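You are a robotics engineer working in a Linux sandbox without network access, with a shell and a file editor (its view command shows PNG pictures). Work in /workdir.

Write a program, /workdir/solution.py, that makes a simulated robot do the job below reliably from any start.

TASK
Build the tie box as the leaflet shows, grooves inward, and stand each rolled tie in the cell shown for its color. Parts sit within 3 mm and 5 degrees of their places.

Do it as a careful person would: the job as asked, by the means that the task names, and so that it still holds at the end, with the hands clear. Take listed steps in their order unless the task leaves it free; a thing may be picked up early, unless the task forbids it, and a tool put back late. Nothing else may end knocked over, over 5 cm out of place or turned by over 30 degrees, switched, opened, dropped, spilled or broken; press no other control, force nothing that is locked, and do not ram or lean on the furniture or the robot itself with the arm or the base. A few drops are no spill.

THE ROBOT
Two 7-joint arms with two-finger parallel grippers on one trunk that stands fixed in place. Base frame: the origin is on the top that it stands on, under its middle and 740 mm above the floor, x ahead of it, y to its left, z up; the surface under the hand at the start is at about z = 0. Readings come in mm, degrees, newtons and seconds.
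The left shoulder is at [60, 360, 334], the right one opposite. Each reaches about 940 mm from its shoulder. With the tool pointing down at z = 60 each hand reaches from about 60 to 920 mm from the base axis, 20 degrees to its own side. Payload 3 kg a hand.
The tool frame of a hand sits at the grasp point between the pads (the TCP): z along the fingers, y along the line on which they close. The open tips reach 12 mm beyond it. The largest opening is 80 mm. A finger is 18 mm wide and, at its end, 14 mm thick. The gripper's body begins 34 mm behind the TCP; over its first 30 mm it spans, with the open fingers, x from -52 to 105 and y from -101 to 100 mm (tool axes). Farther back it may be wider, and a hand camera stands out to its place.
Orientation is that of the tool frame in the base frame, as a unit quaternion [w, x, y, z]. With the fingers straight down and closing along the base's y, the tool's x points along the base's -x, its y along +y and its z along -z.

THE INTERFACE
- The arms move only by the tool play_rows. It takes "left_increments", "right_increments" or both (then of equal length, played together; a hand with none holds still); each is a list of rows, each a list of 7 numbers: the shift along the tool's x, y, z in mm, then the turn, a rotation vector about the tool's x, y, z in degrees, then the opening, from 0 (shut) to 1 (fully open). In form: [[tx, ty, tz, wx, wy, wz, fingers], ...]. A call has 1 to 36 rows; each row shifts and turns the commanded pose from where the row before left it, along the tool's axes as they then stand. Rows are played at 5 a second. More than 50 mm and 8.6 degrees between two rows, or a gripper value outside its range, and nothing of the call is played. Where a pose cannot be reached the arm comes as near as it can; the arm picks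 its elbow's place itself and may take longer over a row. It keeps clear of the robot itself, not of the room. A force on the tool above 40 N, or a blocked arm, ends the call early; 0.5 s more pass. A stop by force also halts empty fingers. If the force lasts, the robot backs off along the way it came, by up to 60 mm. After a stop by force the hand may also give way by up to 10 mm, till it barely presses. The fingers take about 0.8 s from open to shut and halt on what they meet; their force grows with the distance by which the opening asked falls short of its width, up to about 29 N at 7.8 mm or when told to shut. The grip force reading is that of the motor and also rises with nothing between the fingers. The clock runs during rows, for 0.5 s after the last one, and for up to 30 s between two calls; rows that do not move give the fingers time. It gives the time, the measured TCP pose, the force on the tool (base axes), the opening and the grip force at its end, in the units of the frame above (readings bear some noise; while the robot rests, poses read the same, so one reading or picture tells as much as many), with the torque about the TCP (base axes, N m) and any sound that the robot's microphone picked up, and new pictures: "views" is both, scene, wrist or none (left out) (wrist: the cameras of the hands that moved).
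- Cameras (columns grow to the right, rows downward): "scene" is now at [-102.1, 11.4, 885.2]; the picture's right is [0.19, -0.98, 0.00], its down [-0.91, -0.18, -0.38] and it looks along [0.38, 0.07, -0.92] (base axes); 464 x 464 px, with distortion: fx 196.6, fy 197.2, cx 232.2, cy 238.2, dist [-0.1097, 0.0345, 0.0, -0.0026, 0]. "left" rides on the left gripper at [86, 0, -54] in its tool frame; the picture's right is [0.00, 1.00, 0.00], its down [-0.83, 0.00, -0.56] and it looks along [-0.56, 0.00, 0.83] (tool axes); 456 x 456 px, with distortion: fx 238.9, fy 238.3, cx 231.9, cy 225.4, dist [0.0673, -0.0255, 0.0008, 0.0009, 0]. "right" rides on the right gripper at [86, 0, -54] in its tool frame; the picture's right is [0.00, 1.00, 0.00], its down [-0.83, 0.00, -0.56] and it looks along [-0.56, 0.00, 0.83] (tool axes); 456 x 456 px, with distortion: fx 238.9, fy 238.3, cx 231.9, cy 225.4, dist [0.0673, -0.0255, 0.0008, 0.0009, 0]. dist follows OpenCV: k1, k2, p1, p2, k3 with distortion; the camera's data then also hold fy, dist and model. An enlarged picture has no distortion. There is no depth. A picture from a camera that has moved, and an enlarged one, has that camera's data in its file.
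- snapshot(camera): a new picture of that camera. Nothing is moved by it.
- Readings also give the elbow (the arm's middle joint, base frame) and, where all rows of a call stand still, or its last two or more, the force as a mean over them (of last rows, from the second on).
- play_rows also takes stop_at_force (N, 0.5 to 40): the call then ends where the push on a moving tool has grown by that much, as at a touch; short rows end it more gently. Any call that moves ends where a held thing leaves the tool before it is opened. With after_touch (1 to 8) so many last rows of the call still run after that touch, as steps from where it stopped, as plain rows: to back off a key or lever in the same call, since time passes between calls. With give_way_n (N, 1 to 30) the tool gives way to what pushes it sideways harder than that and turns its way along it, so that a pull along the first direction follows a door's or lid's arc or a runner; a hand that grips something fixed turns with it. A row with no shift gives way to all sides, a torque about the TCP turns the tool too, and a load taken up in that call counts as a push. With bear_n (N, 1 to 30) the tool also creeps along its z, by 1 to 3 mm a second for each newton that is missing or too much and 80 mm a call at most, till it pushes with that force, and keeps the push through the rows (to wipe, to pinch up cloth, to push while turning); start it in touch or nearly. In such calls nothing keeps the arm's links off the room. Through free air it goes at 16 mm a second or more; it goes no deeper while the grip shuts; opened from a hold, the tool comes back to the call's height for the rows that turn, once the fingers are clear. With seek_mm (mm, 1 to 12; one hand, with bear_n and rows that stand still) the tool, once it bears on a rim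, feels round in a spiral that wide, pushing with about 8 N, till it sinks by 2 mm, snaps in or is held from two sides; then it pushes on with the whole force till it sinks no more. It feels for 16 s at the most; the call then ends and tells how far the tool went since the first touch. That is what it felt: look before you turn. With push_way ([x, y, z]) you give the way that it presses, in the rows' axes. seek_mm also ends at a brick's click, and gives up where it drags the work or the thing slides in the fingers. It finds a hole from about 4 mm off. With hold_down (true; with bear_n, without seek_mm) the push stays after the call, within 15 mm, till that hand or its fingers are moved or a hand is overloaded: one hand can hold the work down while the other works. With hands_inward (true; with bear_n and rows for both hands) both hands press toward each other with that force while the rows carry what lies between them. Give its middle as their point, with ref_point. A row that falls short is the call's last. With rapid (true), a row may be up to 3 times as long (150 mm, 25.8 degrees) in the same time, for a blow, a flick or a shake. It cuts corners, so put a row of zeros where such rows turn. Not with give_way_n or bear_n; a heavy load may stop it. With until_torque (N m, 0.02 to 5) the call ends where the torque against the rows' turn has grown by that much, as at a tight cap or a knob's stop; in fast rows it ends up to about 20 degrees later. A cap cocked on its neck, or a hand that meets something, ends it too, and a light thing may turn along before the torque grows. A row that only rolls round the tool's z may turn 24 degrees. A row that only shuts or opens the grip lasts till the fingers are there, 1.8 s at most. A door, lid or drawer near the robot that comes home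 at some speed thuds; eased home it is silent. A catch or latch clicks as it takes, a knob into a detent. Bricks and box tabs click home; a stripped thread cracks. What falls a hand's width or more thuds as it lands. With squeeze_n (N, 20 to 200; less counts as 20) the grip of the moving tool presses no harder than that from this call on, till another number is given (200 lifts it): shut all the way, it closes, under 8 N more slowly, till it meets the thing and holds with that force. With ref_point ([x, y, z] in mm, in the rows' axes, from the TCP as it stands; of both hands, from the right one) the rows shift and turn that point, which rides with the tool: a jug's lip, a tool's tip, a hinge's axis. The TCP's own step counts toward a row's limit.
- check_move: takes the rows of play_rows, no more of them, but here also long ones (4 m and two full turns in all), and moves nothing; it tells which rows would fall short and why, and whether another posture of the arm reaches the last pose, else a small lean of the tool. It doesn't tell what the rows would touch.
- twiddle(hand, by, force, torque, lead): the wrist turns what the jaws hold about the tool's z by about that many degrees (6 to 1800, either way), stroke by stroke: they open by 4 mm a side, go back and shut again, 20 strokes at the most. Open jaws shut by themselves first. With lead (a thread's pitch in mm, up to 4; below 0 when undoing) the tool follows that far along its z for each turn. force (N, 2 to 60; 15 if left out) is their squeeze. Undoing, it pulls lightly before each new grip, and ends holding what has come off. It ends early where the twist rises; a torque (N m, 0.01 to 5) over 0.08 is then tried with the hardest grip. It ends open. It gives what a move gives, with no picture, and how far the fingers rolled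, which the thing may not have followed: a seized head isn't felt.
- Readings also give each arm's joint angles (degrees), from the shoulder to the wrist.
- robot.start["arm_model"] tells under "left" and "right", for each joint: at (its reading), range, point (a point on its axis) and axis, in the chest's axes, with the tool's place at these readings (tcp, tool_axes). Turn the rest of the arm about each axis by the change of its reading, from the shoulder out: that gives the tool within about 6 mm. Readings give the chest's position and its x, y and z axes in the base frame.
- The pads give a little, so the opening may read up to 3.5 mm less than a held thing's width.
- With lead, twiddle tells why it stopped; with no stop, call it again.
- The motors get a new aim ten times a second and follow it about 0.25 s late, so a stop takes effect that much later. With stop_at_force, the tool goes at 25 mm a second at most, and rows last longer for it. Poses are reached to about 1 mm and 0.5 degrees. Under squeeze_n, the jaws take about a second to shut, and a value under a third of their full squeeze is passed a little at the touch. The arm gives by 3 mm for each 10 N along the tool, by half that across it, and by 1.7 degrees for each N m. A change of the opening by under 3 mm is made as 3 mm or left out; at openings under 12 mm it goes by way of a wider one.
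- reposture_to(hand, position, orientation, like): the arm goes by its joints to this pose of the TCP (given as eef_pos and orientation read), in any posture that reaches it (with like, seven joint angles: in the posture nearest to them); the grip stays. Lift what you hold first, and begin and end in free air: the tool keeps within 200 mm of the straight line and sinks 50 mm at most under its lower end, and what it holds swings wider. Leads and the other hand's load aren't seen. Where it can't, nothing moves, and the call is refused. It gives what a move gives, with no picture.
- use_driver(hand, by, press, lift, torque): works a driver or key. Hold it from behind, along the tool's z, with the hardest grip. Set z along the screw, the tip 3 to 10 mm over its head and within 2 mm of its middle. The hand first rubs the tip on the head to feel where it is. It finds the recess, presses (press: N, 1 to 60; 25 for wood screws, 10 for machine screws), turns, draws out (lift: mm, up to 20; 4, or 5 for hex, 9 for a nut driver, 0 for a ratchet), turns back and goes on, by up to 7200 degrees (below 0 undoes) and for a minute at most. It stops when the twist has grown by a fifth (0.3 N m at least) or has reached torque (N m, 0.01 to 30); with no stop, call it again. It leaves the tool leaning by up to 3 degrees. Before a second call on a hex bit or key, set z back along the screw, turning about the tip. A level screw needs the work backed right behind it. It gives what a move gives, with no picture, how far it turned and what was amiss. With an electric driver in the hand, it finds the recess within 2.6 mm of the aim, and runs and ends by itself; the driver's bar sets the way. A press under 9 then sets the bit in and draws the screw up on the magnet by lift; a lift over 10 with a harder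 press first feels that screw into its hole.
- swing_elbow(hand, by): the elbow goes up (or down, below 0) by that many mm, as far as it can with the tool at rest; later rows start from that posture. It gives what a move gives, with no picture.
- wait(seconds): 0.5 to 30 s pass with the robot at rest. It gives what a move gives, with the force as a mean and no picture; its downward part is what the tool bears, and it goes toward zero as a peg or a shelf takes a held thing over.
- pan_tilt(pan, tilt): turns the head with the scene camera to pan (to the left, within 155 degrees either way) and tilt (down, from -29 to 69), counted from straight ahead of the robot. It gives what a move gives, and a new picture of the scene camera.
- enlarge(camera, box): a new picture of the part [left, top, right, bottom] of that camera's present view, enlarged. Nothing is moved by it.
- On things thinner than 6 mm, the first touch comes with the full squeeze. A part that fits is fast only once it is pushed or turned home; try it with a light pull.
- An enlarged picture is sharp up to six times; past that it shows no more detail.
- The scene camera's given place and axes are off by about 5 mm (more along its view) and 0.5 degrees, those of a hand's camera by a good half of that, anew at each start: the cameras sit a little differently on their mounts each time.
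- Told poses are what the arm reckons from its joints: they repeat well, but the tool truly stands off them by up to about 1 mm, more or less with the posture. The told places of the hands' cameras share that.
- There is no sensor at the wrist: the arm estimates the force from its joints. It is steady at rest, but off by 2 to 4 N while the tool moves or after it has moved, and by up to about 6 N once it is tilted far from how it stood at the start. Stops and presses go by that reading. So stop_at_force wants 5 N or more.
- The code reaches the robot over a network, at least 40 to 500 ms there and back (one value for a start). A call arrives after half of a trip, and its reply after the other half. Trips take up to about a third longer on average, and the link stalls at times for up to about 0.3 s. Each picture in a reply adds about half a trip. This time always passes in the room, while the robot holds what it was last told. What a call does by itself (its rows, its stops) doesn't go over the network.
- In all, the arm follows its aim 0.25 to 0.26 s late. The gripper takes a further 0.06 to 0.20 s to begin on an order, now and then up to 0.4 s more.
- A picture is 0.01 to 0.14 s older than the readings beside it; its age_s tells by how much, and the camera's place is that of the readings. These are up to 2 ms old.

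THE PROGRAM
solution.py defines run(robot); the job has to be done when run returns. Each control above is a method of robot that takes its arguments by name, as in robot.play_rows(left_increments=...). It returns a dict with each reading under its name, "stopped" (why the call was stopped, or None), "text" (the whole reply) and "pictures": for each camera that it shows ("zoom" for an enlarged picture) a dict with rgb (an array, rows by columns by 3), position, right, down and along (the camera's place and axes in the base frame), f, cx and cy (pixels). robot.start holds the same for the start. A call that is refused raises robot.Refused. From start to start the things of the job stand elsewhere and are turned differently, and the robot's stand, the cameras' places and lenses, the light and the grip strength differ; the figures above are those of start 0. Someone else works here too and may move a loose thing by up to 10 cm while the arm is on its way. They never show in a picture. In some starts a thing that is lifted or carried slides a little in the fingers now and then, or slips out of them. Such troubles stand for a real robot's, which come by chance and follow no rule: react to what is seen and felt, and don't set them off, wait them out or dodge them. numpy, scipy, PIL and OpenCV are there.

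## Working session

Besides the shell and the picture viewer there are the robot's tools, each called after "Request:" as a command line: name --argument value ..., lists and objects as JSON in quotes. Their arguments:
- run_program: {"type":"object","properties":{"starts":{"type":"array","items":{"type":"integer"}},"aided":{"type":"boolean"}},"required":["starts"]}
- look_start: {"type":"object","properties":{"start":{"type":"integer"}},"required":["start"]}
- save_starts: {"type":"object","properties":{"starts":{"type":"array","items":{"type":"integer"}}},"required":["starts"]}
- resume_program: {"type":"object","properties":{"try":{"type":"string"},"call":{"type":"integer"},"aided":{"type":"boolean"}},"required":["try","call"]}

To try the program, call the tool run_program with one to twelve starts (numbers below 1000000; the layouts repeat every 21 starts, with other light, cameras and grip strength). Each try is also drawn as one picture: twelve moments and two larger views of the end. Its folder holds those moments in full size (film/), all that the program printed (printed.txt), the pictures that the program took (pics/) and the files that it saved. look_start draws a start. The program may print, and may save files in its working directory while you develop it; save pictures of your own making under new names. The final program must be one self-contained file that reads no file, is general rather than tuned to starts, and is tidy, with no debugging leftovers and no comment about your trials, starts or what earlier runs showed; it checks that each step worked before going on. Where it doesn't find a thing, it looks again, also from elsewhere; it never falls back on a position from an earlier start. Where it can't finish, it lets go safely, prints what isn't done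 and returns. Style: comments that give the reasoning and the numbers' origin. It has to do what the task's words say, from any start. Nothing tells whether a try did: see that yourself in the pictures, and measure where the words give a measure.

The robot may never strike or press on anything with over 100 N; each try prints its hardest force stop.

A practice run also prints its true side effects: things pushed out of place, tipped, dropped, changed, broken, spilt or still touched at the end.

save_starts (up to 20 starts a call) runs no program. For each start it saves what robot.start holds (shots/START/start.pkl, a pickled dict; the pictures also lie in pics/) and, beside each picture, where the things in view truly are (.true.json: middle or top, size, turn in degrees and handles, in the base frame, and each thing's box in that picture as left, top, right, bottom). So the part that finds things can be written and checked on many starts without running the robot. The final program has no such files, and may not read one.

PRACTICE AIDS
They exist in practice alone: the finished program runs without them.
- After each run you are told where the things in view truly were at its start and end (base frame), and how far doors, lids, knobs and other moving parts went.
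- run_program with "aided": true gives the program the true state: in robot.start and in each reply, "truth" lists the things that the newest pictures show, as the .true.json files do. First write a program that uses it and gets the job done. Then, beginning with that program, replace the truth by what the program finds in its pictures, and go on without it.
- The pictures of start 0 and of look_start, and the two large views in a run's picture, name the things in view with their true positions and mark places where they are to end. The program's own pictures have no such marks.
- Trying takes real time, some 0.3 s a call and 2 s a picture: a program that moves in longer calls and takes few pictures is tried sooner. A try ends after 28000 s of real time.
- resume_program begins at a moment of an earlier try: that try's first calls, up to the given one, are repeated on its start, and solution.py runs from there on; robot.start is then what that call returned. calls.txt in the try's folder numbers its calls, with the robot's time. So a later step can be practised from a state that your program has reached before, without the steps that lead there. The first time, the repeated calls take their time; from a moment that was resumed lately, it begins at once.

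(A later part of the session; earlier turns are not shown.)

Request:
run_program --starts '[21,22,24,26,27,29,31,32,33,34,35,36]'

```text
start 21: the program ran to its end; ended at 1187 s after 759 calls; force stops 0; side effects: none; picture: runs/020_start21/film.png
truly, at the start (base frame, mm): tie box base middle [250.0, 160.0, 16.0], turned -88.0 degrees; corner post middle [451.0, -249.0, 30.0], turned 171.0 degrees; corner post middle [42.0, 163.0, 30.0], turned -38.0 degrees; corner post middle [506.0, -265.0, 30.0], turned 143.0 degrees; corner post middle [431.0, -12.0, 30.0], turned 69.0 degrees; long wall middle [268.0, 572.0, 33.0], turned 24.0 degrees; long wall middle [283.0, 539.0, 33.0], turned 24.0 degrees; long divider middle [298.0, 506.0, 31.0], turned 24.0 degrees; short wall middle [312.0, 474.0, 33.0], turned 24.0 degrees; short wall middle [327.0, 441.0, 33.0], turned 24.0 degrees; cross divider middle [342.0, 408.0, 31.0], turned 24.0 degrees; cross divider middle [357.0, 375.0, 31.0], turned 24.0 degrees; red silk tie middle [372.0, -37.0, 38.0], turned -178.0 degrees; blue silk tie middle [214.0, -342.0, 38.0], turned 130.0 degrees; yellow silk tie middle [200.0, -96.0, 38.0], turned 9.0 degrees; green silk tie middle [351.0, -130.0, 38.0], turned 119.0 degrees
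truly, at the end (base frame, mm): tie box base middle [250.0, 161.0, 16.0], turned -87.0 degrees; corner post middle [329.0, 56.0, 48.0], turned 93.0 degrees; corner post middle [183.0, 49.0, 48.0], turned 3.0 degrees; corner post middle [172.0, 266.0, 48.0], turned -88.0 degrees; corner post middle [318.0, 273.0, 48.0], turned -177.0 degrees; long wall middle [324.0, 164.0, 43.0], turned 93.0 degrees; long wall middle [177.0, 157.0, 43.0], turned -87.0 degrees; long divider middle [250.0, 160.0, 41.0], turned 93.0 degrees; short wall middle [256.0, 52.0, 43.0], turned 3.0 degrees; short wall middle [246.0, 270.0, 43.0], turned -177.0 degrees; cross divider middle [252.0, 125.0, 41.0], turned 2.0 degrees; cross divider middle [249.0, 196.0, 41.0], turned -177.0 degrees; red silk tie middle [212.0, 229.0, 56.0], turned -55.0 degrees; blue silk tie middle [215.0, 158.0, 56.0], turned -17.0 degrees; yellow silk tie middle [218.0, 89.0, 56.0], turned -4.0 degrees; green silk tie middle [283.0, 234.0, 56.0], turned -29.0 degrees
the long divider does not go home; trying again

start 22: the program ran to its end; ended at 558 s after 427 calls; force stops 0; side effects: none; picture: runs/020_start22/film.png
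truly, at the start (base frame, mm): tie box base middle [248.0, 124.0, 16.0], turned -113.0 degrees; corner post middle [271.0, -78.0, 30.0], turned -92.0 degrees; corner post middle [399.0, -108.0, 30.0], turned -172.0 degrees; corner post middle [94.0, -98.0, 30.0], turned 119.0 degrees; corner post middle [231.0, -146.0, 30.0], turned -16.0 degrees; long wall middle [276.0, 550.0, 33.0], turned -9.0 degrees; long wall middle [271.0, 515.0, 33.0], turned -9.0 degrees; long divider middle [265.0, 479.0, 31.0], turned -9.0 degrees; short wall middle [259.0, 444.0, 33.0], turned -9.0 degrees; short wall middle [254.0, 408.0, 33.0], turned -9.0 degrees; cross divider middle [248.0, 372.0, 31.0], turned -9.0 degrees; cross divider middle [242.0, 337.0, 31.0], turned -9.0 degrees; red silk tie middle [515.0, -304.0, 38.0], turned -62.0 degrees; blue silk tie middle [261.0, -331.0, 38.0], turned -110.0 degrees; yellow silk tie middle [415.0, -275.0, 38.0], turned 18.0 degrees; green silk tie middle [444.0, -43.0, 38.0], turned -171.0 degrees
truly, at the end (base frame, mm): tie box base middle [285.0, 159.0, 16.0], turned -117.0 degrees; corner post middle [269.0, 289.0, 48.0], turned -118.0 degrees; corner post middle [171.0, 95.0, 48.0], turned -27.0 degrees; corner post middle [399.0, 222.0, 48.0], turned 153.0 degrees; corner post middle [301.0, 28.0, 48.0], turned 63.0 degrees; long wall middle [219.0, 192.0, 43.0], turned -117.0 degrees; long wall middle [350.0, 125.0, 43.0], turned 63.0 degrees; long divider middle [265.0, 480.0, 31.0], turned -9.0 degrees; short wall middle [260.0, 458.0, 36.0], turned -9.0 degrees; short wall middle [236.0, 61.0, 43.0], turned -27.0 degrees; cross divider middle [248.0, 372.0, 31.0], turned -9.0 degrees; cross divider middle [243.0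, 336.0, 31.0], turned -9.0 degrees; red silk tie middle [515.0, -304.0, 38.0], turned -62.0 degrees; blue silk tie middle [261.0, -331.0, 38.0], turned -110.0 degrees; yellow silk tie middle [415.0, -275.0, 38.0], turned 18.0 degrees; green silk tie middle [444.0, -43.0, 38.0], turned -171.0 degrees
the long wall does not go home; trying again
the left arm was stopped: stopped in row 4 (left hand): the held thing left the tool; the commanded pose is now the measured one; trying again
FAILED ValueError('expected a matrix (2-D array), got a 1 array')

start 24: the program ran to its end; ended at 823 s after 622 calls; force stops 0; side effects: none; picture: runs/020_start24/film.png
truly, at the start (base frame, mm): tie box base middle [301.0, 207.0, 16.0], turned -93.0 degrees; corner post middle [436.0, -73.0, 30.0], turned -50.0 degrees; corner post middle [442.0, 67.0, 30.0], turned 140.0 degrees; corner post middle [410.0, -194.0, 30.0], turned 65.0 degrees; corner post middle [45.0, -80.0, 30.0], turned -57.0 degrees; long wall middle [201.0, 629.0, 33.0], turned 21.0 degrees; long wall middle [214.0, 596.0, 33.0], turned 21.0 degrees; long divider middle [226.0, 562.0, 31.0], turned 21.0 degrees; short wall middle [239.0, 528.0, 33.0], turned 21.0 degrees; short wall middle [252.0, 494.0, 33.0], turned 21.0 degrees; cross divider middle [264.0, 461.0, 31.0], turned 21.0 degrees; cross divider middle [277.0, 427.0, 31.0], turned 21.0 degrees; red silk tie middle [267.0, -266.0, 38.0], turned -169.0 degrees; blue silk tie middle [113.0, 238.0, 38.0], turned 173.0 degrees; yellow silk tie middle [508.0, -152.0, 38.0], turned -142.0 degrees; green silk tie middle [137.0, -31.0, 38.0], turned 176.0 degrees
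truly, at the end (base frame, mm): tie box base middle [301.0, 207.0, 16.0], turned -93.0 degrees; corner post middle [234.0, 319.0, 48.0], turned -94.0 degrees; corner post middle [223.0, 102.0, 48.0], turned -1.0 degrees; corner post middle [380.0, 311.0, 48.0], turned 178.0 degrees; corner post middle [369.0, 94.0, 48.0], turned 85.0 degrees; long wall middle [375.0, 202.0, 43.0], turned 87.0 degrees; long wall middle [228.0, 211.0, 43.0], turned -93.0 degrees; long divider middle [300.0, 207.0, 41.0], turned -93.0 degrees; short wall middle [306.0, 315.0, 43.0], turned 177.0 degrees; short wall middle [295.0, 98.0, 43.0], turned -3.0 degrees; cross divider middle [298.0, 171.0, 41.0], turned -4.0 degrees; cross divider middle [303.0, 242.0, 41.0], turned -3.0 degrees; red silk tie middle [269.0, 280.0, 56.0], turned 113.0 degrees; blue silk tie middle [266.0, 209.0, 56.0], turned 111.0 degrees; yellow silk tie middle [263.0, 138.0, 56.0], turned -25.0 degrees; green silk tie middle [341.0, 276.0, 56.0], turned 24.0 degrees

start 26: the program ran to its end; ended at 826 s after 512 calls; force stops 0; side effects: tb purple is still touched; picture: runs/020_start26/film.png
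truly, at the start (base frame, mm): tie box base middle [280.0, -91.0, 16.0], turned 88.0 degrees; corner post middle [358.0, -259.0, 30.0], turned -169.0 degrees; corner post middle [372.0, -596.0, 30.0], turned 54.0 degrees; corner post middle [197.0, -294.0, 30.0], turned 174.0 degrees; long wall middle [363.0, 317.0, 33.0], turned 1.0 degrees; long wall middle [363.0, 281.0, 33.0], turned 1.0 degrees; long divider middle [364.0, 245.0, 31.0], turned 1.0 degrees; short wall middle [364.0, 209.0, 33.0], turned 1.0 degrees; short wall middle [364.0, 173.0, 33.0], turned 1.0 degrees; cross divider middle [365.0, 137.0, 31.0], turned 1.0 degrees; cross divider middle [365.0, 101.0, 31.0], turned 1.0 degrees; red silk tie middle [338.0, -430.0, 38.0], turned 62.0 degrees; blue silk tie middle [310.0, -527.0, 38.0], turned 180.0 degrees; green silk tie middle [514.0, -392.0, 38.0], turned -153.0 degrees; purple silk tie middle [32.0, -196.0, 38.0], turned -142.0 degrees; leaflet middle [605.0, -118.0, 133.0], turned -93.0 degrees
truly, at the end (base frame, mm): tie box base middle [281.0, -91.0, 16.0], turned 88.0 degrees; corner post middle [350.0, -203.0, 48.0], turned 88.0 degrees; corner post middle [358.0, 15.0, 48.0], turned 178.0 degrees; long wall middle [354.0, -94.0, 43.0], turned 88.0 degrees; long divider middle [280.0, -92.0, 41.0], turned 88.0 degrees; short wall middle [285.0, 17.0, 43.0], turned 178.0 degrees; short wall middle [277.0, -200.0, 43.0], turned -2.0 degrees; cross divider middle [282.0, -56.0, 41.0], turned 178.0 degrees; cross divider middle [280.0, -127.0, 41.0], turned -2.0 degrees; red silk tie middle [338.0, -430.0, 38.0], turned 62.0 degrees; blue silk tie middle [310.0, -527.0, 38.0], turned 180.0 degrees; yellow silk tie middle [200.0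, -385.0, 38.0], turned -105.0 degrees; green silk tie middle [242.0, -160.0, 56.0], turned -20.0 degrees; purple silk tie middle [32.0, -196.0, 134.0], turned -142.0 degrees
no free way for the arm; trying again
no free way for the arm; trying again
no free way for the arm; trying again
no free way for the arm; trying again
no free way for the arm
FAILED Trouble('a step keeps failing')

start 27: the program ran to its end; ended at 998 s after 577 calls; force stops 0; side effects: none; picture: runs/020_start27/film.png
truly, at the start (base frame, mm): tie box base middle [304.0, 212.0, 16.0], turned -87.0 degrees; corner post middle [211.0, -11.0, 30.0], turned 21.0 degrees; corner post middle [340.0, -160.0, 30.0], turned -55.0 degrees; corner post middle [523.0, -200.0, 30.0], turned -52.0 degrees; corner post middle [175.0, 145.0, 30.0], turned 31.0 degrees; long wall middle [253.0, 629.0, 33.0], turned 8.0 degrees; long wall middle [259.0, 594.0, 33.0], turned 8.0 degrees; long divider middle [264.0, 558.0, 31.0], turned 8.0 degrees; short wall middle [269.0, 523.0, 33.0], turned 8.0 degrees; short wall middle [274.0, 487.0, 33.0], turned 8.0 degrees; cross divider middle [280.0, 451.0, 31.0], turned 8.0 degrees; cross divider middle [285.0, 416.0, 31.0], turned 8.0 degrees; red silk tie middle [233.0, -163.0, 38.0], turned -165.0 degrees; blue silk tie middle [55.0, 205.0, 38.0], turned -150.0 degrees; yellow silk tie middle [195.0, -293.0, 38.0], turned 56.0 degrees; green silk tie middle [65.0, -122.0, 38.0], turned 121.0 degrees
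truly, at the end (base frame, mm): tie box base middle [322.0, 189.0, 16.0], turned -87.0 degrees; corner post middle [256.0, 77.0, 48.0], turned 4.0 degrees; corner post middle [402.0, 85.0, 48.0], turned 93.0 degrees; corner post middle [175.0, 277.0, 12.0], turned -70.0 degrees; corner post middle [388.0, 302.0, 48.0], turned -177.0 degrees; long wall middle [253.0, 629.0, 33.0], turned 8.0 degrees; long wall middle [259.0, 594.0, 33.0], turned 8.0 degrees; long divider middle [264.0, 558.0, 31.0], turned 8.0 degrees; short wall middle [269.0, 523.0, 33.0], turned 8.0 degrees; short wall middle [274.0, 487.0, 33.0], turned 8.0 degrees; cross divider middle [280.0, 451.0, 31.0], turned 8.0 degrees; cross divider middle [285.0, 416.0, 31.0], turned 8.0 degrees; red silk tie middle [233.0, -163.0, 38.0], turned -165.0 degrees; blue silk tie middle [55.0, 205.0, 38.0], turned -150.0 degrees; yellow silk tie middle [195.0, -293.0, 38.0], turned 56.0 degrees; green silk tie middle [65.0, -122.0, 38.0], turned 121.0 degrees
the right arm was stopped: stopped (right hand): the held thing left the tool; the commanded pose is now the measured one; trying again
the left arm was stopped: stopped in row 1 (right hand): the held thing left the tool; the commanded pose is now the measured one; trying again
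cannot find: corner post; trying again
cannot find: corner post; trying again
cannot find: corner post
FAILED Trouble('a step keeps failing')

start 29: the program ran to its end; ended at 431 s after 275 calls; force stops 0; side effects: none; picture: runs/020_start29/film.png
truly, at the start (base frame, mm): tie box base middle [269.0, 156.0, 16.0], turned 175.0 degrees; corner post middle [433.0, -232.0, 30.0], turned -118.0 degrees; corner post middle [297.0, -1.0, 30.0], turned 159.0 degrees; corner post middle [119.0, 22.0, 30.0], turned 17.0 degrees; corner post middle [288.0, -392.0, 30.0], turned 43.0 degrees; long wall middle [424.0, 529.0, 33.0], turned -20.0 degrees; long wall middle [412.0, 495.0, 33.0], turned -20.0 degrees; long divider middle [400.0, 461.0, 31.0], turned -20.0 degrees; short wall middle [387.0, 427.0, 33.0], turned -20.0 degrees; short wall middle [375.0, 393.0, 33.0], turned -20.0 degrees; cross divider middle [363.0, 359.0, 31.0], turned -20.0 degrees; cross divider middle [351.0, 325.0, 31.0], turned -20.0 degrees; red silk tie middle [198.0, 6.0, 38.0], turned -172.0 degrees; blue silk tie middle [280.0, -144.0, 38.0], turned -106.0 degrees; yellow silk tie middle [498.0, -324.0, 38.0], turned 97.0 degrees; green silk tie middle [48.0, -224.0, 38.0], turned 170.0 degrees
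truly, at the end (base frame, mm): tie box base middle [329.0, 139.0, 16.0], turned 179.0 degrees; corner post middle [189.0, 66.0, 30.0], turned 0.0 degrees; corner post middle [145.0, 227.0, 12.0], turned -105.0 degrees; corner post middle [416.0, 212.0, 48.0], turned 179.0 degrees; corner post middle [413.0, 64.0, 48.0], turned 89.0 degrees; long wall middle [424.0, 529.0, 33.0], turned -20.0 degrees; long wall middle [412.0, 495.0, 33.0], turned -20.0 degrees; long divider middle [400.0, 461.0, 31.0], turned -20.0 degrees; short wall middle [387.0, 427.0, 33.0], turned -20.0 degrees; short wall middle [375.0, 393.0, 33.0], turned -20.0 degrees; cross divider middle [363.0, 359.0, 31.0], turned -20.0 degrees; cross divider middle [351.0, 325.0, 31.0], turned -20.0 degrees; red silk tie middle [198.0, 6.0, 38.0], turned -172.0 degrees; blue silk tie middle [280.0, -144.0, 38.0], turned -106.0 degrees; yellow silk tie middle [498.0, -324.0, 38.0], turned 97.0 degrees; green silk tie middle [48.0, -224.0, 38.0], turned 170.0 degrees
lost sight of the base; trying again
cannot see in the box: corner post; trying again
cannot see in the box: corner post; trying again
cannot see in the box: corner post; trying again
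cannot see in the box: corner post; trying again
cannot see in the box: corner post
FAILED Trouble('a step keeps failing')

start 31: the program ran to its end; ended at 1120 s after 726 calls; force stops 0; side effects: none; picture: runs/020_start31/film.png
truly, at the start (base frame, mm): tie box base middle [270.0, 206.0, 16.0], turned -97.0 degrees; corner post middle [256.0, -5.0, 30.0], turned 164.0 degrees; corner post middle [438.0, -53.0, 30.0], turned 95.0 degrees; corner post middle [86.0, 183.0, 30.0], turned -39.0 degrees; corner post middle [222.0, -165.0, 30.0], turned 162.0 degrees; long wall middle [419.0, 611.0, 33.0], turned -14.0 degrees; long wall middle [411.0, 576.0, 33.0], turned -14.0 degrees; long divider middle [402.0, 541.0, 31.0], turned -14.0 degrees; short wall middle [393.0, 506.0, 33.0], turned -14.0 degrees; short wall middle [384.0, 471.0, 33.0], turned -14.0 degrees; cross divider middle [375.0, 436.0, 31.0], turned -14.0 degrees; cross divider middle [366.0, 401.0, 31.0], turned -14.0 degrees; red silk tie middle [212.0, -276.0, 38.0], turned -179.0 degrees; blue silk tie middle [144.0, 1.0, 38.0], turned 104.0 degrees; yellow silk tie middle [349.0, -314.0, 38.0], turned 135.0 degrees; green silk tie middle [300.0, -211.0, 38.0], turned 54.0 degrees
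truly, at the end (base frame, mm): tie box base middle [301.0, 181.0, 16.0], turned -97.0 degrees; corner post middle [387.0, 280.0, 48.0], turned 173.0 degrees; corner post middle [242.0, 298.0, 48.0], turned -99.0 degrees; corner post middle [214.0, 83.0, 48.0], turned -5.0 degrees; corner post middle [360.0, 64.0, 48.0], turned 81.0 degrees; long wall middle [374.0, 173.0, 43.0], turned 83.0 degrees; long wall middle [227.0, 191.0, 43.0], turned -97.0 degrees; long divider middle [300.0, 182.0, 41.0], turned -97.0 degrees; short wall middle [287.0, 74.0, 43.0], turned -7.0 degrees; short wall middle [314.0, 289.0, 43.0], turned 173.0 degrees; cross divider middle [295.0, 147.0, 41.0], turned -7.0 degrees; cross divider middle [305.0, 216.0, 41.0], turned 173.0 degrees; red silk tie middle [274.0, 256.0, 56.0], turned 54.0 degrees; blue silk tie middle [264.0, 186.0, 56.0], turned 156.0 degrees; yellow silk tie middle [256.0, 115.0, 56.0], turned 173.0 degrees; green silk tie middle [344.0, 248.0, 56.0], turned 77.0 degrees
the cross divider does not go home; trying again

start 32: the program ran to its end; ended at 961 s after 634 calls; force stops 0; side effects: none; picture: runs/020_start32/film.png
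truly, at the start (base frame, mm): tie box base middle [296.0, 228.0, 16.0], turned -7.0 degrees; corner post middle [443.0, 0.0, 30.0], turned 79.0 degrees; corner post middle [126.0, 102.0, 30.0], turned -77.0 degrees; corner post middle [188.0, 34.0, 30.0], turned -146.0 degrees; long wall middle [312.0, 594.0, 33.0], turned -2.0 degrees; long wall middle [311.0, 558.0, 33.0], turned -2.0 degrees; long divider middle [310.0, 522.0, 31.0], turned -2.0 degrees; short wall middle [309.0, 486.0, 33.0], turned -2.0 degrees; short wall middle [308.0, 450.0, 33.0], turned -2.0 degrees; cross divider middle [306.0, 414.0, 31.0], turned -2.0 degrees; cross divider middle [305.0, 378.0, 31.0], turned -2.0 degrees; red silk tie middle [348.0, 32.0, 38.0], turned 157.0 degrees; blue silk tie middle [101.0, -191.0, 38.0], turned -11.0 degrees; yellow silk tie middle [277.0, -178.0, 38.0], turned -12.0 degrees; green silk tie middle [232.0, -308.0, 38.0], turned -43.0 degrees; purple silk tie middle [212.0, -42.0, 38.0], turned 98.0 degrees
truly, at the end (base frame, mm): tie box base middle [327.0, 201.0, 16.0], turned -6.0 degrees; corner post middle [443.0, 0.0, 30.0], turned 79.0 degrees; corner post middle [105.0, 237.0, 12.0], turned 164.0 degrees; corner post middle [212.0, 140.0, 48.0], turned -6.0 degrees; long wall middle [312.0, 594.0, 33.0], turned -2.0 degrees; long wall middle [311.0, 558.0, 33.0], turned -2.0 degrees; long divider middle [310.0, 522.0, 31.0], turned -2.0 degrees; short wall middle [309.0, 486.0, 33.0], turned -2.0 degrees; short wall middle [308.0, 450.0, 33.0], turned -2.0 degrees; cross divider middle [306.0, 414.0, 31.0], turned -2.0 degrees; cross divider middle [305.0, 378.0, 31.0], turned -2.0 degrees; red silk tie middle [348.0, 32.0, 38.0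], turned 157.0 degrees; blue silk tie middle [101.0, -191.0, 38.0], turned -11.0 degrees; yellow silk tie middle [277.0, -178.0, 38.0], turned -12.0 degrees; green silk tie middle [232.0, -308.0, 38.0], turned -43.0 degrees; purple silk tie middle [212.0, -42.0, 38.0], turned 98.0 degrees
the right arm was stopped: stopped (right hand): the held thing left the tool; the commanded pose is now the measured one; trying again
cannot find: corner post; trying again
cannot find: corner post; trying again
the left arm cannot go there: it found no way there; nothing moved; trying again
the left arm cannot go there: it found no way there; nothing moved
FAILED Trouble('a step keeps failing')

start 33: the program ran to its end; ended at 1116 s after 714 calls; force stops 0; side effects: none; picture: runs/020_start33/film.png
truly, at the start (base frame, mm): tie box base middle [234.0, 97.0, 16.0], turned -65.0 degrees; corner post middle [224.0, -184.0, 30.0], turned 23.0 degrees; corner post middle [430.0, -36.0, 30.0], turned 3.0 degrees; corner post middle [181.0, -120.0, 30.0], turned -56.0 degrees; corner post middle [78.0, -168.0, 30.0], turned 36.0 degrees; long wall middle [369.0, 515.0, 33.0], turned -30.0 degrees; long wall middle [351.0, 484.0, 33.0], turned -30.0 degrees; long divider middle [334.0, 453.0, 31.0], turned -30.0 degrees; short wall middle [316.0, 421.0, 33.0], turned -30.0 degrees; short wall middle [298.0, 390.0, 33.0], turned -30.0 degrees; cross divider middle [280.0, 359.0, 31.0], turned -30.0 degrees; cross divider middle [262.0, 328.0, 31.0], turned -30.0 degrees; red silk tie middle [373.0, -199.0, 38.0], turned 81.0 degrees; blue silk tie middle [247.0, -109.0, 38.0], turned 165.0 degrees; yellow silk tie middle [416.0, -319.0, 38.0],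 turned -160.0 degrees; green silk tie middle [119.0, -232.0, 38.0], turned -2.0 degrees
truly, at the end (base frame, mm): tie box base middle [234.0, 97.0, 16.0], turned -65.0 degrees; corner post middle [213.0, -32.0, 48.0], turned 25.0 degrees; corner post middle [122.0, 165.0, 48.0], turned -67.0 degrees; corner post middle [255.0, 226.0, 48.0], turned -155.0 degrees; corner post middle [346.0, 29.0, 48.0], turned 115.0 degrees; long wall middle [301.0, 127.0, 43.0], turned 115.0 degrees; long wall middle [167.0, 66.0, 43.0], turned -65.0 degrees; long divider middle [233.0, 96.0, 41.0], turned -65.0 degrees; short wall middle [279.0, -2.0, 43.0], turned 24.0 degrees; short wall middle [188.0, 196.0, 43.0], turned -155.0 degrees; cross divider middle [218.0, 128.0, 41.0], turned 24.0 degrees; cross divider middle [249.0, 64.0, 41.0], turned 25.0 degrees; red silk tie middle [171.0, 147.0, 56.0], turned 60.0 degrees; blue silk tie middle [201.0, 81.0, 56.0], turned -156.0 degrees; yellow silk tie middle [231.0, 17.0, 56.0], turned -170.0 degrees; green silk tie middle [236.0, 175.0, 56.0], turned -37.0 degrees
the right arm cannot go there; trying again

start 34: the program ran to its end; ended at 1139 s after 803 calls; force stops 0; side effects: none; picture: runs/020_start34/film.png
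truly, at the start (base frame, mm): tie box base middle [274.0, 122.0, 16.0], turned -92.0 degrees; corner post middle [19.0, -138.0, 30.0], turned -123.0 degrees; corner post middle [375.0, -275.0, 30.0], turned -170.0 degrees; corner post middle [228.0, -284.0, 30.0], turned -48.0 degrees; corner post middle [369.0, -346.0, 30.0], turned -130.0 degrees; long wall middle [318.0, 503.0, 33.0], turned -23.0 degrees; long wall middle [305.0, 469.0, 33.0], turned -23.0 degrees; long divider middle [291.0, 436.0, 31.0], turned -23.0 degrees; short wall middle [277.0, 403.0, 33.0], turned -23.0 degrees; short wall middle [263.0, 370.0, 33.0], turned -23.0 degrees; cross divider middle [249.0, 337.0, 31.0], turned -23.0 degrees; cross divider middle [235.0, 303.0, 31.0], turned -23.0 degrees; red silk tie middle [491.0, -210.0, 38.0], turned -175.0 degrees; blue silk tie middle [299.0, -93.0, 38.0], turned 140.0 degrees; yellow silk tie middle [174.0, -152.0, 38.0], turned 73.0 degrees; green silk tie middle [45.0, 107.0, 38.0], turned 104.0 degrees
truly, at the end (base frame, mm): tie box base middle [274.0, 122.0, 16.0], turned -92.0 degrees; corner post middle [350.0, 229.0, 48.0], turned 178.0 degrees; corner post middle [198.0, 16.0, 48.0], turned -2.0 degrees; corner post middle [344.0, 12.0, 48.0], turned 90.0 degrees; corner post middle [204.0, 233.0, 48.0], turned -92.0 degrees; long wall middle [201.0, 124.0, 43.0], turned -92.0 degrees; long wall middle [347.0, 121.0, 43.0], turned 88.0 degrees; long divider middle [274.0, 123.0, 41.0], turned -92.0 degrees; short wall middle [270.0, 13.0, 43.0], turned -2.0 degrees; short wall middle [277.0, 231.0, 43.0], turned 178.0 degrees; cross divider middle [273.0, 87.0, 41.0], turned -1.0 degrees; cross divider middle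 [275.0, 158.0, 41.0], turned 179.0 degrees; red silk tie middle [239.0, 195.0, 56.0], turned -41.0 degrees; blue silk tie middle [239.0, 123.0, 56.0], turned -42.0 degrees; yellow silk tie middle [236.0, 52.0, 56.0], turned -79.0 degrees; green silk tie middle [311.0, 192.0, 56.0], turned 102.0 degrees
the cross divider does not go home; trying again
the left arm cannot go there; trying again
the left arm cannot go there; trying again

start 35: the program ran to its end; ended at 501 s after 391 calls; force stops 0; side effects: none; picture: runs/020_start35/film.png
truly, at the start (base frame, mm): tie box base middle [287.0, 195.0, 16.0], turned -76.0 degrees; corner post middle [93.0, 26.0, 30.0], turned 114.0 degrees; corner post middle [393.0, -112.0, 30.0], turned 72.0 degrees; corner post middle [70.0, -205.0, 30.0], turned -127.0 degrees; corner post middle [337.0, -275.0, 30.0], turned -3.0 degrees; long wall middle [279.0, 626.0, 33.0], turned -3.0 degrees; long wall middle [278.0, 590.0, 33.0], turned -3.0 degrees; long divider middle [276.0, 554.0, 31.0], turned -3.0 degrees; short wall middle [274.0, 518.0, 33.0], turned -3.0 degrees; short wall middle [272.0, 482.0, 33.0], turned -3.0 degrees; cross divider middle [270.0, 446.0, 31.0], turned -3.0 degrees; cross divider middle [268.0, 410.0, 31.0], turned -3.0 degrees; red silk tie middle [60.0, 120.0, 38.0], turned 87.0 degrees; blue silk tie middle [-27.0, -113.0, 38.0], turned 131.0 degrees; yellow silk tie middle [243.0, -15.0, 38.0], turned 85.0 degrees; green silk tie middle [106.0, -107.0, 38.0], turned 78.0 degrees
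truly, at the end (base frame, mm): tie box base middle [309.0, 176.0, 16.0], turned -76.0 degrees; corner post middle [264.0, 53.0, 48.0], turned 12.0 degrees; corner post middle [211.0, 264.0, 48.0], turned -76.0 degrees; corner post middle [354.0, 299.0, 48.0], turned -166.0 degrees; corner post middle [406.0, 88.0, 48.0], turned 104.0 degrees; long wall middle [380.0, 193.0, 43.0], turned 104.0 degrees; long wall middle [238.0, 158.0, 43.0], turned -76.0 degrees; long divider middle [271.0, 554.0, 31.0], turned -3.0 degrees; short wall middle [282.0, 281.0, 43.0], turned -166.0 degrees; short wall middle [335.0, 70.0, 43.0], turned 14.0 degrees; cross divider middle [270.0, 446.0, 31.0], turned -3.0 degrees; cross divider middle [268.0, 410.0, 31.0], turned -3.0 degrees; red silk tie middle [60.0, 120.0, 38.0], turned 87.0 degrees; blue silk tie middle [-27.0, -113.0, 38.0], turned 131.0 degrees; yellow silk tie middle [243.0, -15.0, 38.0], turned 85.0 degrees; green silk tie middle [106.0, -107.0, 38.0], turned 78.0 degrees
the left arm was stopped: stopped in row 3 (left hand): the held thing left the tool; the commanded pose is now the measured one; trying again
FAILED ValueError('expected a matrix (2-D array), got a 1 array')

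start 36: the program ran to its end; ended at 1100 s after 678 calls; force stops 0; side effects: none; picture: runs/020_start36/film.png
truly, at the start (base frame, mm): tie box base middle [290.0, 200.0, 16.0], turned -90.0 degrees; corner post middle [421.0, 15.0, 30.0], turned 43.0 degrees; corner post middle [439.0, 178.0, 30.0], turned 24.0 degrees; corner post middle [124.0, -98.0, 30.0], turned 60.0 degrees; corner post middle [116.0, 73.0, 30.0], turned 114.0 degrees; long wall middle [302.0, 608.0, 33.0], turned -26.0 degrees; long wall middle [286.0, 575.0, 33.0], turned -26.0 degrees; long divider middle [270.0, 543.0, 31.0], turned -26.0 degrees; short wall middle [254.0, 511.0, 33.0], turned -26.0 degrees; short wall middle [238.0, 479.0, 33.0], turned -26.0 degrees; cross divider middle [222.0, 447.0, 31.0], turned -26.0 degrees; red silk tie middle [316.0, -3.0, 38.0], turned 44.0 degrees; blue silk tie middle [464.0, -198.0, 38.0], turned 4.0 degrees; yellow silk tie middle [209.0, -116.0, 38.0], turned 6.0 degrees; green silk tie middle [216.0, -2.0, 38.0], turned 17.0 degrees; purple silk tie middle [354.0, -102.0, 38.0], turned 76.0 degrees
truly, at the end (base frame, mm): tie box base middle [256.0, 149.0, 16.0], turned -89.0 degrees; corner post middle [186.0, 39.0, 48.0], turned 1.0 degrees; corner post middle [327.0, 260.0, 48.0], turned -179.0 degrees; corner post middle [332.0, 43.0, 48.0], turned 90.0 degrees; corner post middle [180.0, 256.0, 48.0], turned -89.0 degrees; long wall middle [329.0, 151.0, 43.0], turned 92.0 degrees; long wall middle [183.0, 148.0, 43.0], turned -89.0 degrees; long divider middle [256.0, 150.0, 41.0], turned -89.0 degrees; short wall middle [253.0, 258.0, 43.0], turned -179.0 degrees; short wall middle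 [258.0, 41.0, 43.0], turned 1.0 degrees; cross divider middle [257.0, 114.0, 41.0], turned 1.0 degrees; cross divider middle [255.0, 185.0, 41.0], turned 1.0 degrees; red silk tie middle [219.0, 218.0, 56.0], turned -30.0 degrees; blue silk tie middle [221.0, 148.0, 56.0], turned 35.0 degrees; yellow silk tie middle [221.0, 78.0, 56.0], turned -83.0 degrees; green silk tie middle [290.0, 221.0, 56.0], turned 138.0 degrees
the fingers did not get hold; trying again
```

```bash
cd /workdir; ls runs/020_start22 runs/020_start22/film | head -30; cat runs/020_start22/printed.txt | head; for s in 22 27 32 35; do echo "--- $s"; grep -n -B6 -A3 "left the tool" runs/020_start$s/log.txt | grep -v "Traceback\|File\|raise\|~~~\|^--" | cut -c1-140 | head -24; done
```

```text
runs/020_start22:
calls.txt
film
film.png
log.txt
pics
printed.txt
solution.py
states.pkl

runs/020_start22/film:
00_0s.png
01_28s.png
02_58s.png
03_82s.png
04_106s.png
05_136s.png
06_180s.png
07_225s.png
08_282s.png
09_352s.png
10_472s.png
11_558s.png
the long wall does not go home; trying again
the left arm was stopped: stopped in row 4 (left hand): the held thing left the tool; the commanded pose is now the measured one; trying again
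FAILED ValueError('expected a matrix (2-D array), got a 1 array')
--- 22
685-#412 pic left [92, 122, 355, 385]
686-  locate short wall 1.00 True [258.66 442.92] [-0.45 -0.03 -0.04]
687-#413 t535 rows l 1 [281.1 439.3 114.5] F [-0.5 -0.4 -1.6] w 15.0 left joints allow a turn about the tool's z of: [140.0, -90.0] 
688-#414 t538 rows l 4 [281.1 439.   49.7] F [-0.4 -0.8 -1.8] w 15.0 left joints allow a turn about the tool's z of: [150.0, -90.0] 
689-#415 t539 rows l 2 [281.  439.   49.8] F [-0.5 -0.1 -2.5] w 8.4 left joints allow a turn about the tool's z of: [150.0, -90.0] 
690-gripped 8.4 [ 0.13  0.58  0.27 -0.05  0.01 -0.1 ] [-0.5 -0.1 -2.5]
691:#416 t540 rows l 4 [281.2 438.6 113.9] F [-0.7 -1.2 -2.6] w 0.0 left joints allow a turn about the tool's z of: [130.0, -80.0] stopped i
694-    hand.move(above)
698:<run_path>.Trouble: the left arm was stopped: stopped in row 4 (left hand): the held thing left the tool; the commanded pose is now the 
699-
700-DROPPED short wall [281.2 438.6 113.9]
701-#418 t543 rows l 2 [281.2 438.6 113.8] F [-0.7 -1.  -2.3] w 13.0 left joints allow a turn about the tool's z of: [130.0, -80.0] 
--- 27
214-#166 t275 rows r 1 [ 523.1 -200.1  105.5] F [-3.2  0.2  0.5] w 38.0 right joints allow a turn about the tool's z of: [360.0, -50.0] 
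215-#167 t278 rows r 3 [ 522.4 -200.3   51.3] F [-3.8  1.6  0.6] w 38.0 right joints allow a turn about the tool's z of: [360.0, -50.0] 
216-#168 t280 rows r 2 [ 522.4 -200.3   51.4] F [-3.4  1.3  0.8] w 24.0 right joints allow a turn about the tool's z of: [360.0, -50.0] 
217-gripped 24.0 [-0.36 -0.2  -0.4  -0.04  0.11 -0.16] [-3.4  1.3  0.8]
218-#169 t281 rows r 3 [ 522.  -200.6  106.2] F [-2.5  0.7 -0.4] w 24.0 right joints allow a turn about the tool's z of: [360.0, -50.0] 
219-#170 t284 rep r [657. 128. 482.] [  20.   21.   24.   84.  -20.   40. -140.]  
220:#171 t287 rep r [242. 293. 124.] [ 50.  41.  28.  96. -24.  49. -95.]  stopped (right hand): the held thing left the tool; the commanded
223-    mover.reposture(posture)
227:<run_path>.Trouble: the right arm was stopped: stopped (right hand): the held thing left the tool; the commanded pose is now the measure
228-
229:#173 t289 rows l 2 [-87.  765.5 425.3] F [-1.3 -0.9 -1.6] w 31.2 left joints allow a turn about the tool's z of: [120.0, -120.0] stopped
232-    self.move(self.aim, self.aim)
236:<run_path>.Trouble: the left arm was stopped: stopped in row 1 (right hand): the held thing left the tool; the commanded pose is now the
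237-
238-#175 t292 rows l 2 [-87.1 765.5 425.2] F [-1.3 -0.8 -1.6] w 42.0 left joints allow a turn about the tool's z of: [120.0, -120.0] 
239-DROPPED corner post [240.7 293.5 122.9]
--- 32
193-  locate corner post 0.98 True [126.17 100.93] [ 0.12 -0.05 -0.11]
194-#185 t264 rows r 1 [126.5 101.1 106. ] F [-1.6  0.6  1.1] w 37.9 right joints allow a turn about the tool's z of: [230.0, -140.0] 
195-#186 t267 rows r 3 [125.3 100.8  51. ] F [-0.8 -0.2 -0.6] w 37.9 right joints allow a turn about the tool's z of: [110.0, -140.0] 
196-#187 t269 rows r 2 [125.7 100.5  51.1] F [-0.5  0.  -0.3] w 24.0 right joints allow a turn about the tool's z of: [110.0, -140.0] 
197-gripped 24.0 [-0.56  0.31 -0.1   0.04 -0.34  0.15] [-0.5  0.  -0.3]
198-#188 t270 rows r 3 [125.7 100.3 106. ] F [-1.3  0.4 -1.3] w 24.0 right joints allow a turn about the tool's z of: [230.0, -140.0] 
199:#189 t271 rep r [169. 213. 181.] [ 58.  15.  21. 132.  -9.  28. -94.] OFF 5.4 stopped (right hand): the held thing left the tool; the co
202-    mover.reposture(posture)
206:<run_path>.Trouble: the right arm was stopped: stopped (right hand): the held thing left the tool; the commanded pose is now the measure
207-
208-#191 t274 rows l 2 [-87.6 765.6 425.3] F [0.5 0.5 0.2] w 25.9 left joints allow a turn about the tool's z of: [220.0, -120.0] 
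209-DROPPED corner post [158.6 184.9 158.9]
--- 35
598-#377 pic left [55, 87, 423, 455]
599-  locate long divider 1.00 True [275.82 553.46] [-0.11  0.15  0.08]
600-#378 t484 rows l 1 [255.5 554.4 107.8] F [-1.3  0.  -1.3] w 12.2 left joints allow a turn about the tool's z of: [190.0, -130.0] 
601-#379 t486 rows l 3 [255.5 554.4  47.9] F [ 0.3  0.3 -0.2] w 12.2 left joints allow a turn about the tool's z of: [200.0, -200.0] 
602-#380 t488 rows l 2 [255.5 554.4  47.9] F [0.4 0.4 0. ] w 5.1 left joints allow a turn about the tool's z of: [200.0, -200.0] 
603-gripped 5.1 [-0.19 -0.17  0.01  0.12  0.01  0.01] [0.4 0.4 0. ]
604:#381 t489 rows l 3 [255.  554.5 108.2] F [ 1.2  1.  -1.5] w 0.0 left joints allow a turn about the tool's z of: [190.0, -130.0] stopped 
607-    hand.move(above)
611:<run_path>.Trouble: the left arm was stopped: stopped in row 3 (left hand): the held thing left the tool; the commanded pose is now the 
612-
613-DROPPED long divider [255.2 554.5 108.1]
614-#383 t491 rows l 2 [255.2 554.5 108.1] F [ 1.2  1.  -1.5] w 13.1 left joints allow a turn about the tool's z of: [190.0, -130.0] 
```

```bash
cd /workdir && python - <<'EOF'
import cv2,glob,numpy as np
ims=[]
for s in (22,27,32,35):
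    im=cv2.imread(f'runs/020_start{s}/film.png'); print(im.shape, cv2.imread(sorted(glob.glob(f'runs/020_start{s}/film/*'))[-1]).shape)
EOF
grep -c "gripped" runs/020_start*/log.txt; grep -n "SLID" runs/020_start*/log.txt | cut -c1-150
```

```text
(1000, 1280, 3) (400, 640, 3)
(1000, 1280, 3) (400, 640, 3)
(1000, 1280, 3) (400, 640, 3)
(1000, 1280, 3) (400, 640, 3)
runs/020_start21/log.txt:18
runs/020_start22/log.txt:10
runs/020_start24/log.txt:17
runs/020_start26/log.txt:13
runs/020_start27/log.txt:5
runs/020_start29/log.txt:4
runs/020_start31/log.txt:19
runs/020_start32/log.txt:3
runs/020_start33/log.txt:19
runs/020_start34/log.txt:19
runs/020_start35/log.txt:10
runs/020_start36/log.txt:21
runs/020_start21/log.txt:922:  load 0.96 424 [ 1.07  0.14  1.37  0.03 -1.82  0.08] SLID
runs/020_start21/log.txt:1010:  load 0.99 344 [ 1.39  0.12 -0.8  -0.    0.64  0.03] SLID
runs/020_start21/log.txt:1087:  load 0.98 372 [ 4.62  0.09  0.66 -0.02  3.46  0.04] SLID
runs/020_start22/log.txt:355:  load 0.82 652 [ 2.8  -0.14 -5.03  0.02 -3.34 -0.05] SLID
runs/020_start31/log.txt:784:  load 1.00 272 [-0.64  0.29  4.47  0.05 -5.07 -0.07] SLID
runs/020_start34/log.txt:891:  load 0.88 396 [ -7.62   0.43  -3.72  -0.   -13.68   0.15] SLID
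runs/020_start36/log.txt:302:  load 0.94 1024 [-0.15  0.64 -1.16  0.05  0.37 -0.  ] SLID
```

View /workdir/runs/020_start22/film.png

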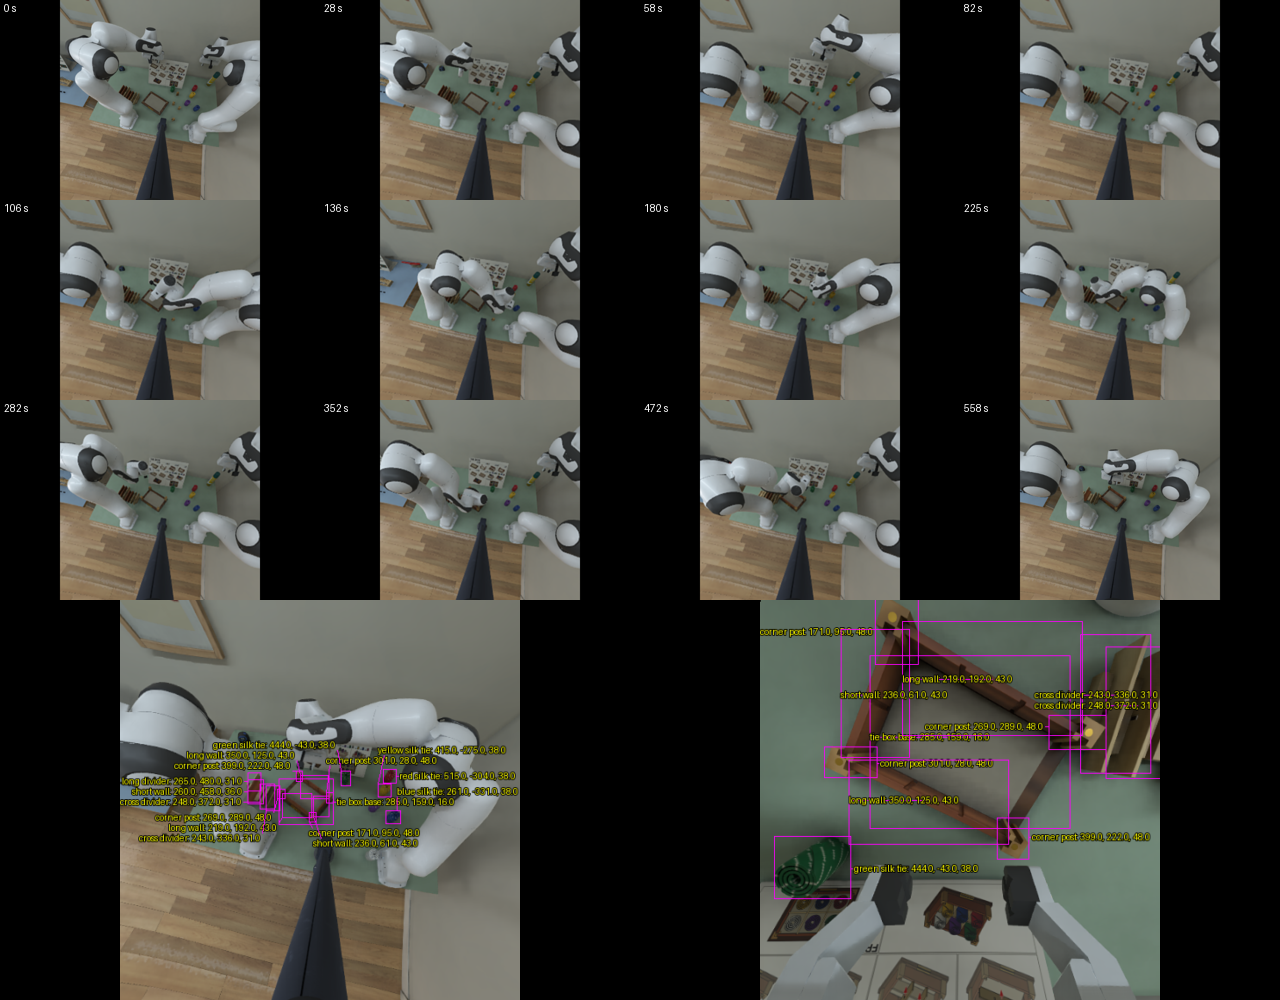

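```bash
cd /workdir && f() { grep -nE "=====|PECK|LOWER|  ends|load |TROUBLE" runs/020_start$1/log.txt | awk -F: -v a=$2 -v b=$3 '$1>=a && $1<=b' | cut -c1-150; }; grep -n "go home" runs/020_start{21,22,31,34}/log.txt | grep run_path | cut -c1-100; f 22 300 420 | head -50
```

```text
runs/020_start21/log.txt:782:<run_path>.Trouble: the long divider does not go home
runs/020_start22/log.txt:505:<run_path>.Trouble: the long wall does not go home
runs/020_start31/log.txt:777:<run_path>.Trouble: the cross divider does not go home
runs/020_start34/log.txt:880:<run_path>.Trouble: the cross divider does not go home
301:  load 0.90 480 [ 0.01 -0.01 -0.    0.01 -0.17 -0.04] 
308:  load 0.93 496 [ 0.04 -0.01 -0.02  0.   -0.24 -0.04] 
313:  load 0.92 492 [ 0.03 -0.01 -0.01  0.01 -0.24 -0.04] 
317:  load 0.90 452 [ 0.01 -0.03 -0.01  0.01 -0.45 -0.06] 
319:PECK long wall [102.   0.   0.] (0, 0) [0.11 0.01 2.61] [ 0.07  0.06 -5.52] IN [ 0.2 -0.9 -0.7]
321:LOWER (0, 0) 0.6 [-1.2  1.3  2.6] True
323:  load 0.99 404 [-0.01  0.13 -0.01  0.02  0.23 -0.09] 
325:  ends [ 0.02 -0.9  -0.45  0.01 -0.32  0.69]
339:===== long wall left 83 lean 30 [-2.  0. 44.] [  0. -73.]
355:  load 0.82 652 [ 2.8  -0.14 -5.03  0.02 -3.34 -0.05] SLID
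367:  load 0.85 684 [ 0.07 -0.12  0.04  0.01 -0.14 -0.02] 
372:  load 0.84 672 [ 0.07 -0.11  0.05  0.01 -0.18 -0.04] 
376:  load 0.82 648 [ 0.07 -0.13  0.05  0.02 -0.   -0.03] 
378:PECK long wall [102.   0.   0.] (0, 0) [-0.07  0.1   3.33] [ 0.03 -0.   -4.06] IN [-0.4  0.1 -0.8]
381:  load 0.82 652 [ 0.05 -0.11  0.03  0.02  0.15 -0.04] 
390:  load 0.74 584 [ 0.08 -0.11  0.07  0.01  0.03 -0.03] 
394:  load 0.78 620 [ 0.08 -0.14  0.05  0.01 -0.01 -0.03] 
396:PECK long wall [-102.   -0.   -0.] (0, 0) [-0.24 -0.05  1.8 ] [-0.47 -0.28 -4.58] IN [ 1.2 -0.5  0. ]
398:LOWER (0, 0) 5.7 [-1.1  0.   1.3] True
400:  load 0.77 536 [-0.08 -0.07  0.01  0.07 -3.58 -0.11] 
402:  ends [ 3.34 -0.41 -2.    2.8   0.15 12.77]
404:LOWER [0.6 0. ] 6.2 [ 0.2 -1.3 -0.4] True
406:  load 0.85 584 [-0.09 -0.03  0.03  0.07 -6.51 -0.11] 
408:  ends [ 2.61 -0.33  1.3   2.35 -0.21 11.51]
410:LOWER [0.  0.6] 8.2 [ 0.7 -0.4 -1.5] True
412:  load 0.80 556 [-0.07 -0.01  0.04  0.09 -6.61 -0.14] 
414:  ends [ 2.5   0.57  4.15  2.36 -0.48 11.59]
416:LOWER [-0.6  0. ] 10.2 [-1.  -0.1  1.5] True
418:  load 0.77 536 [-0.09 -0.07  0.02  0.05 -6.16 -0.08] 
420:  ends [ 1.29  0.08  9.63  1.29  0.33 10.63]
```

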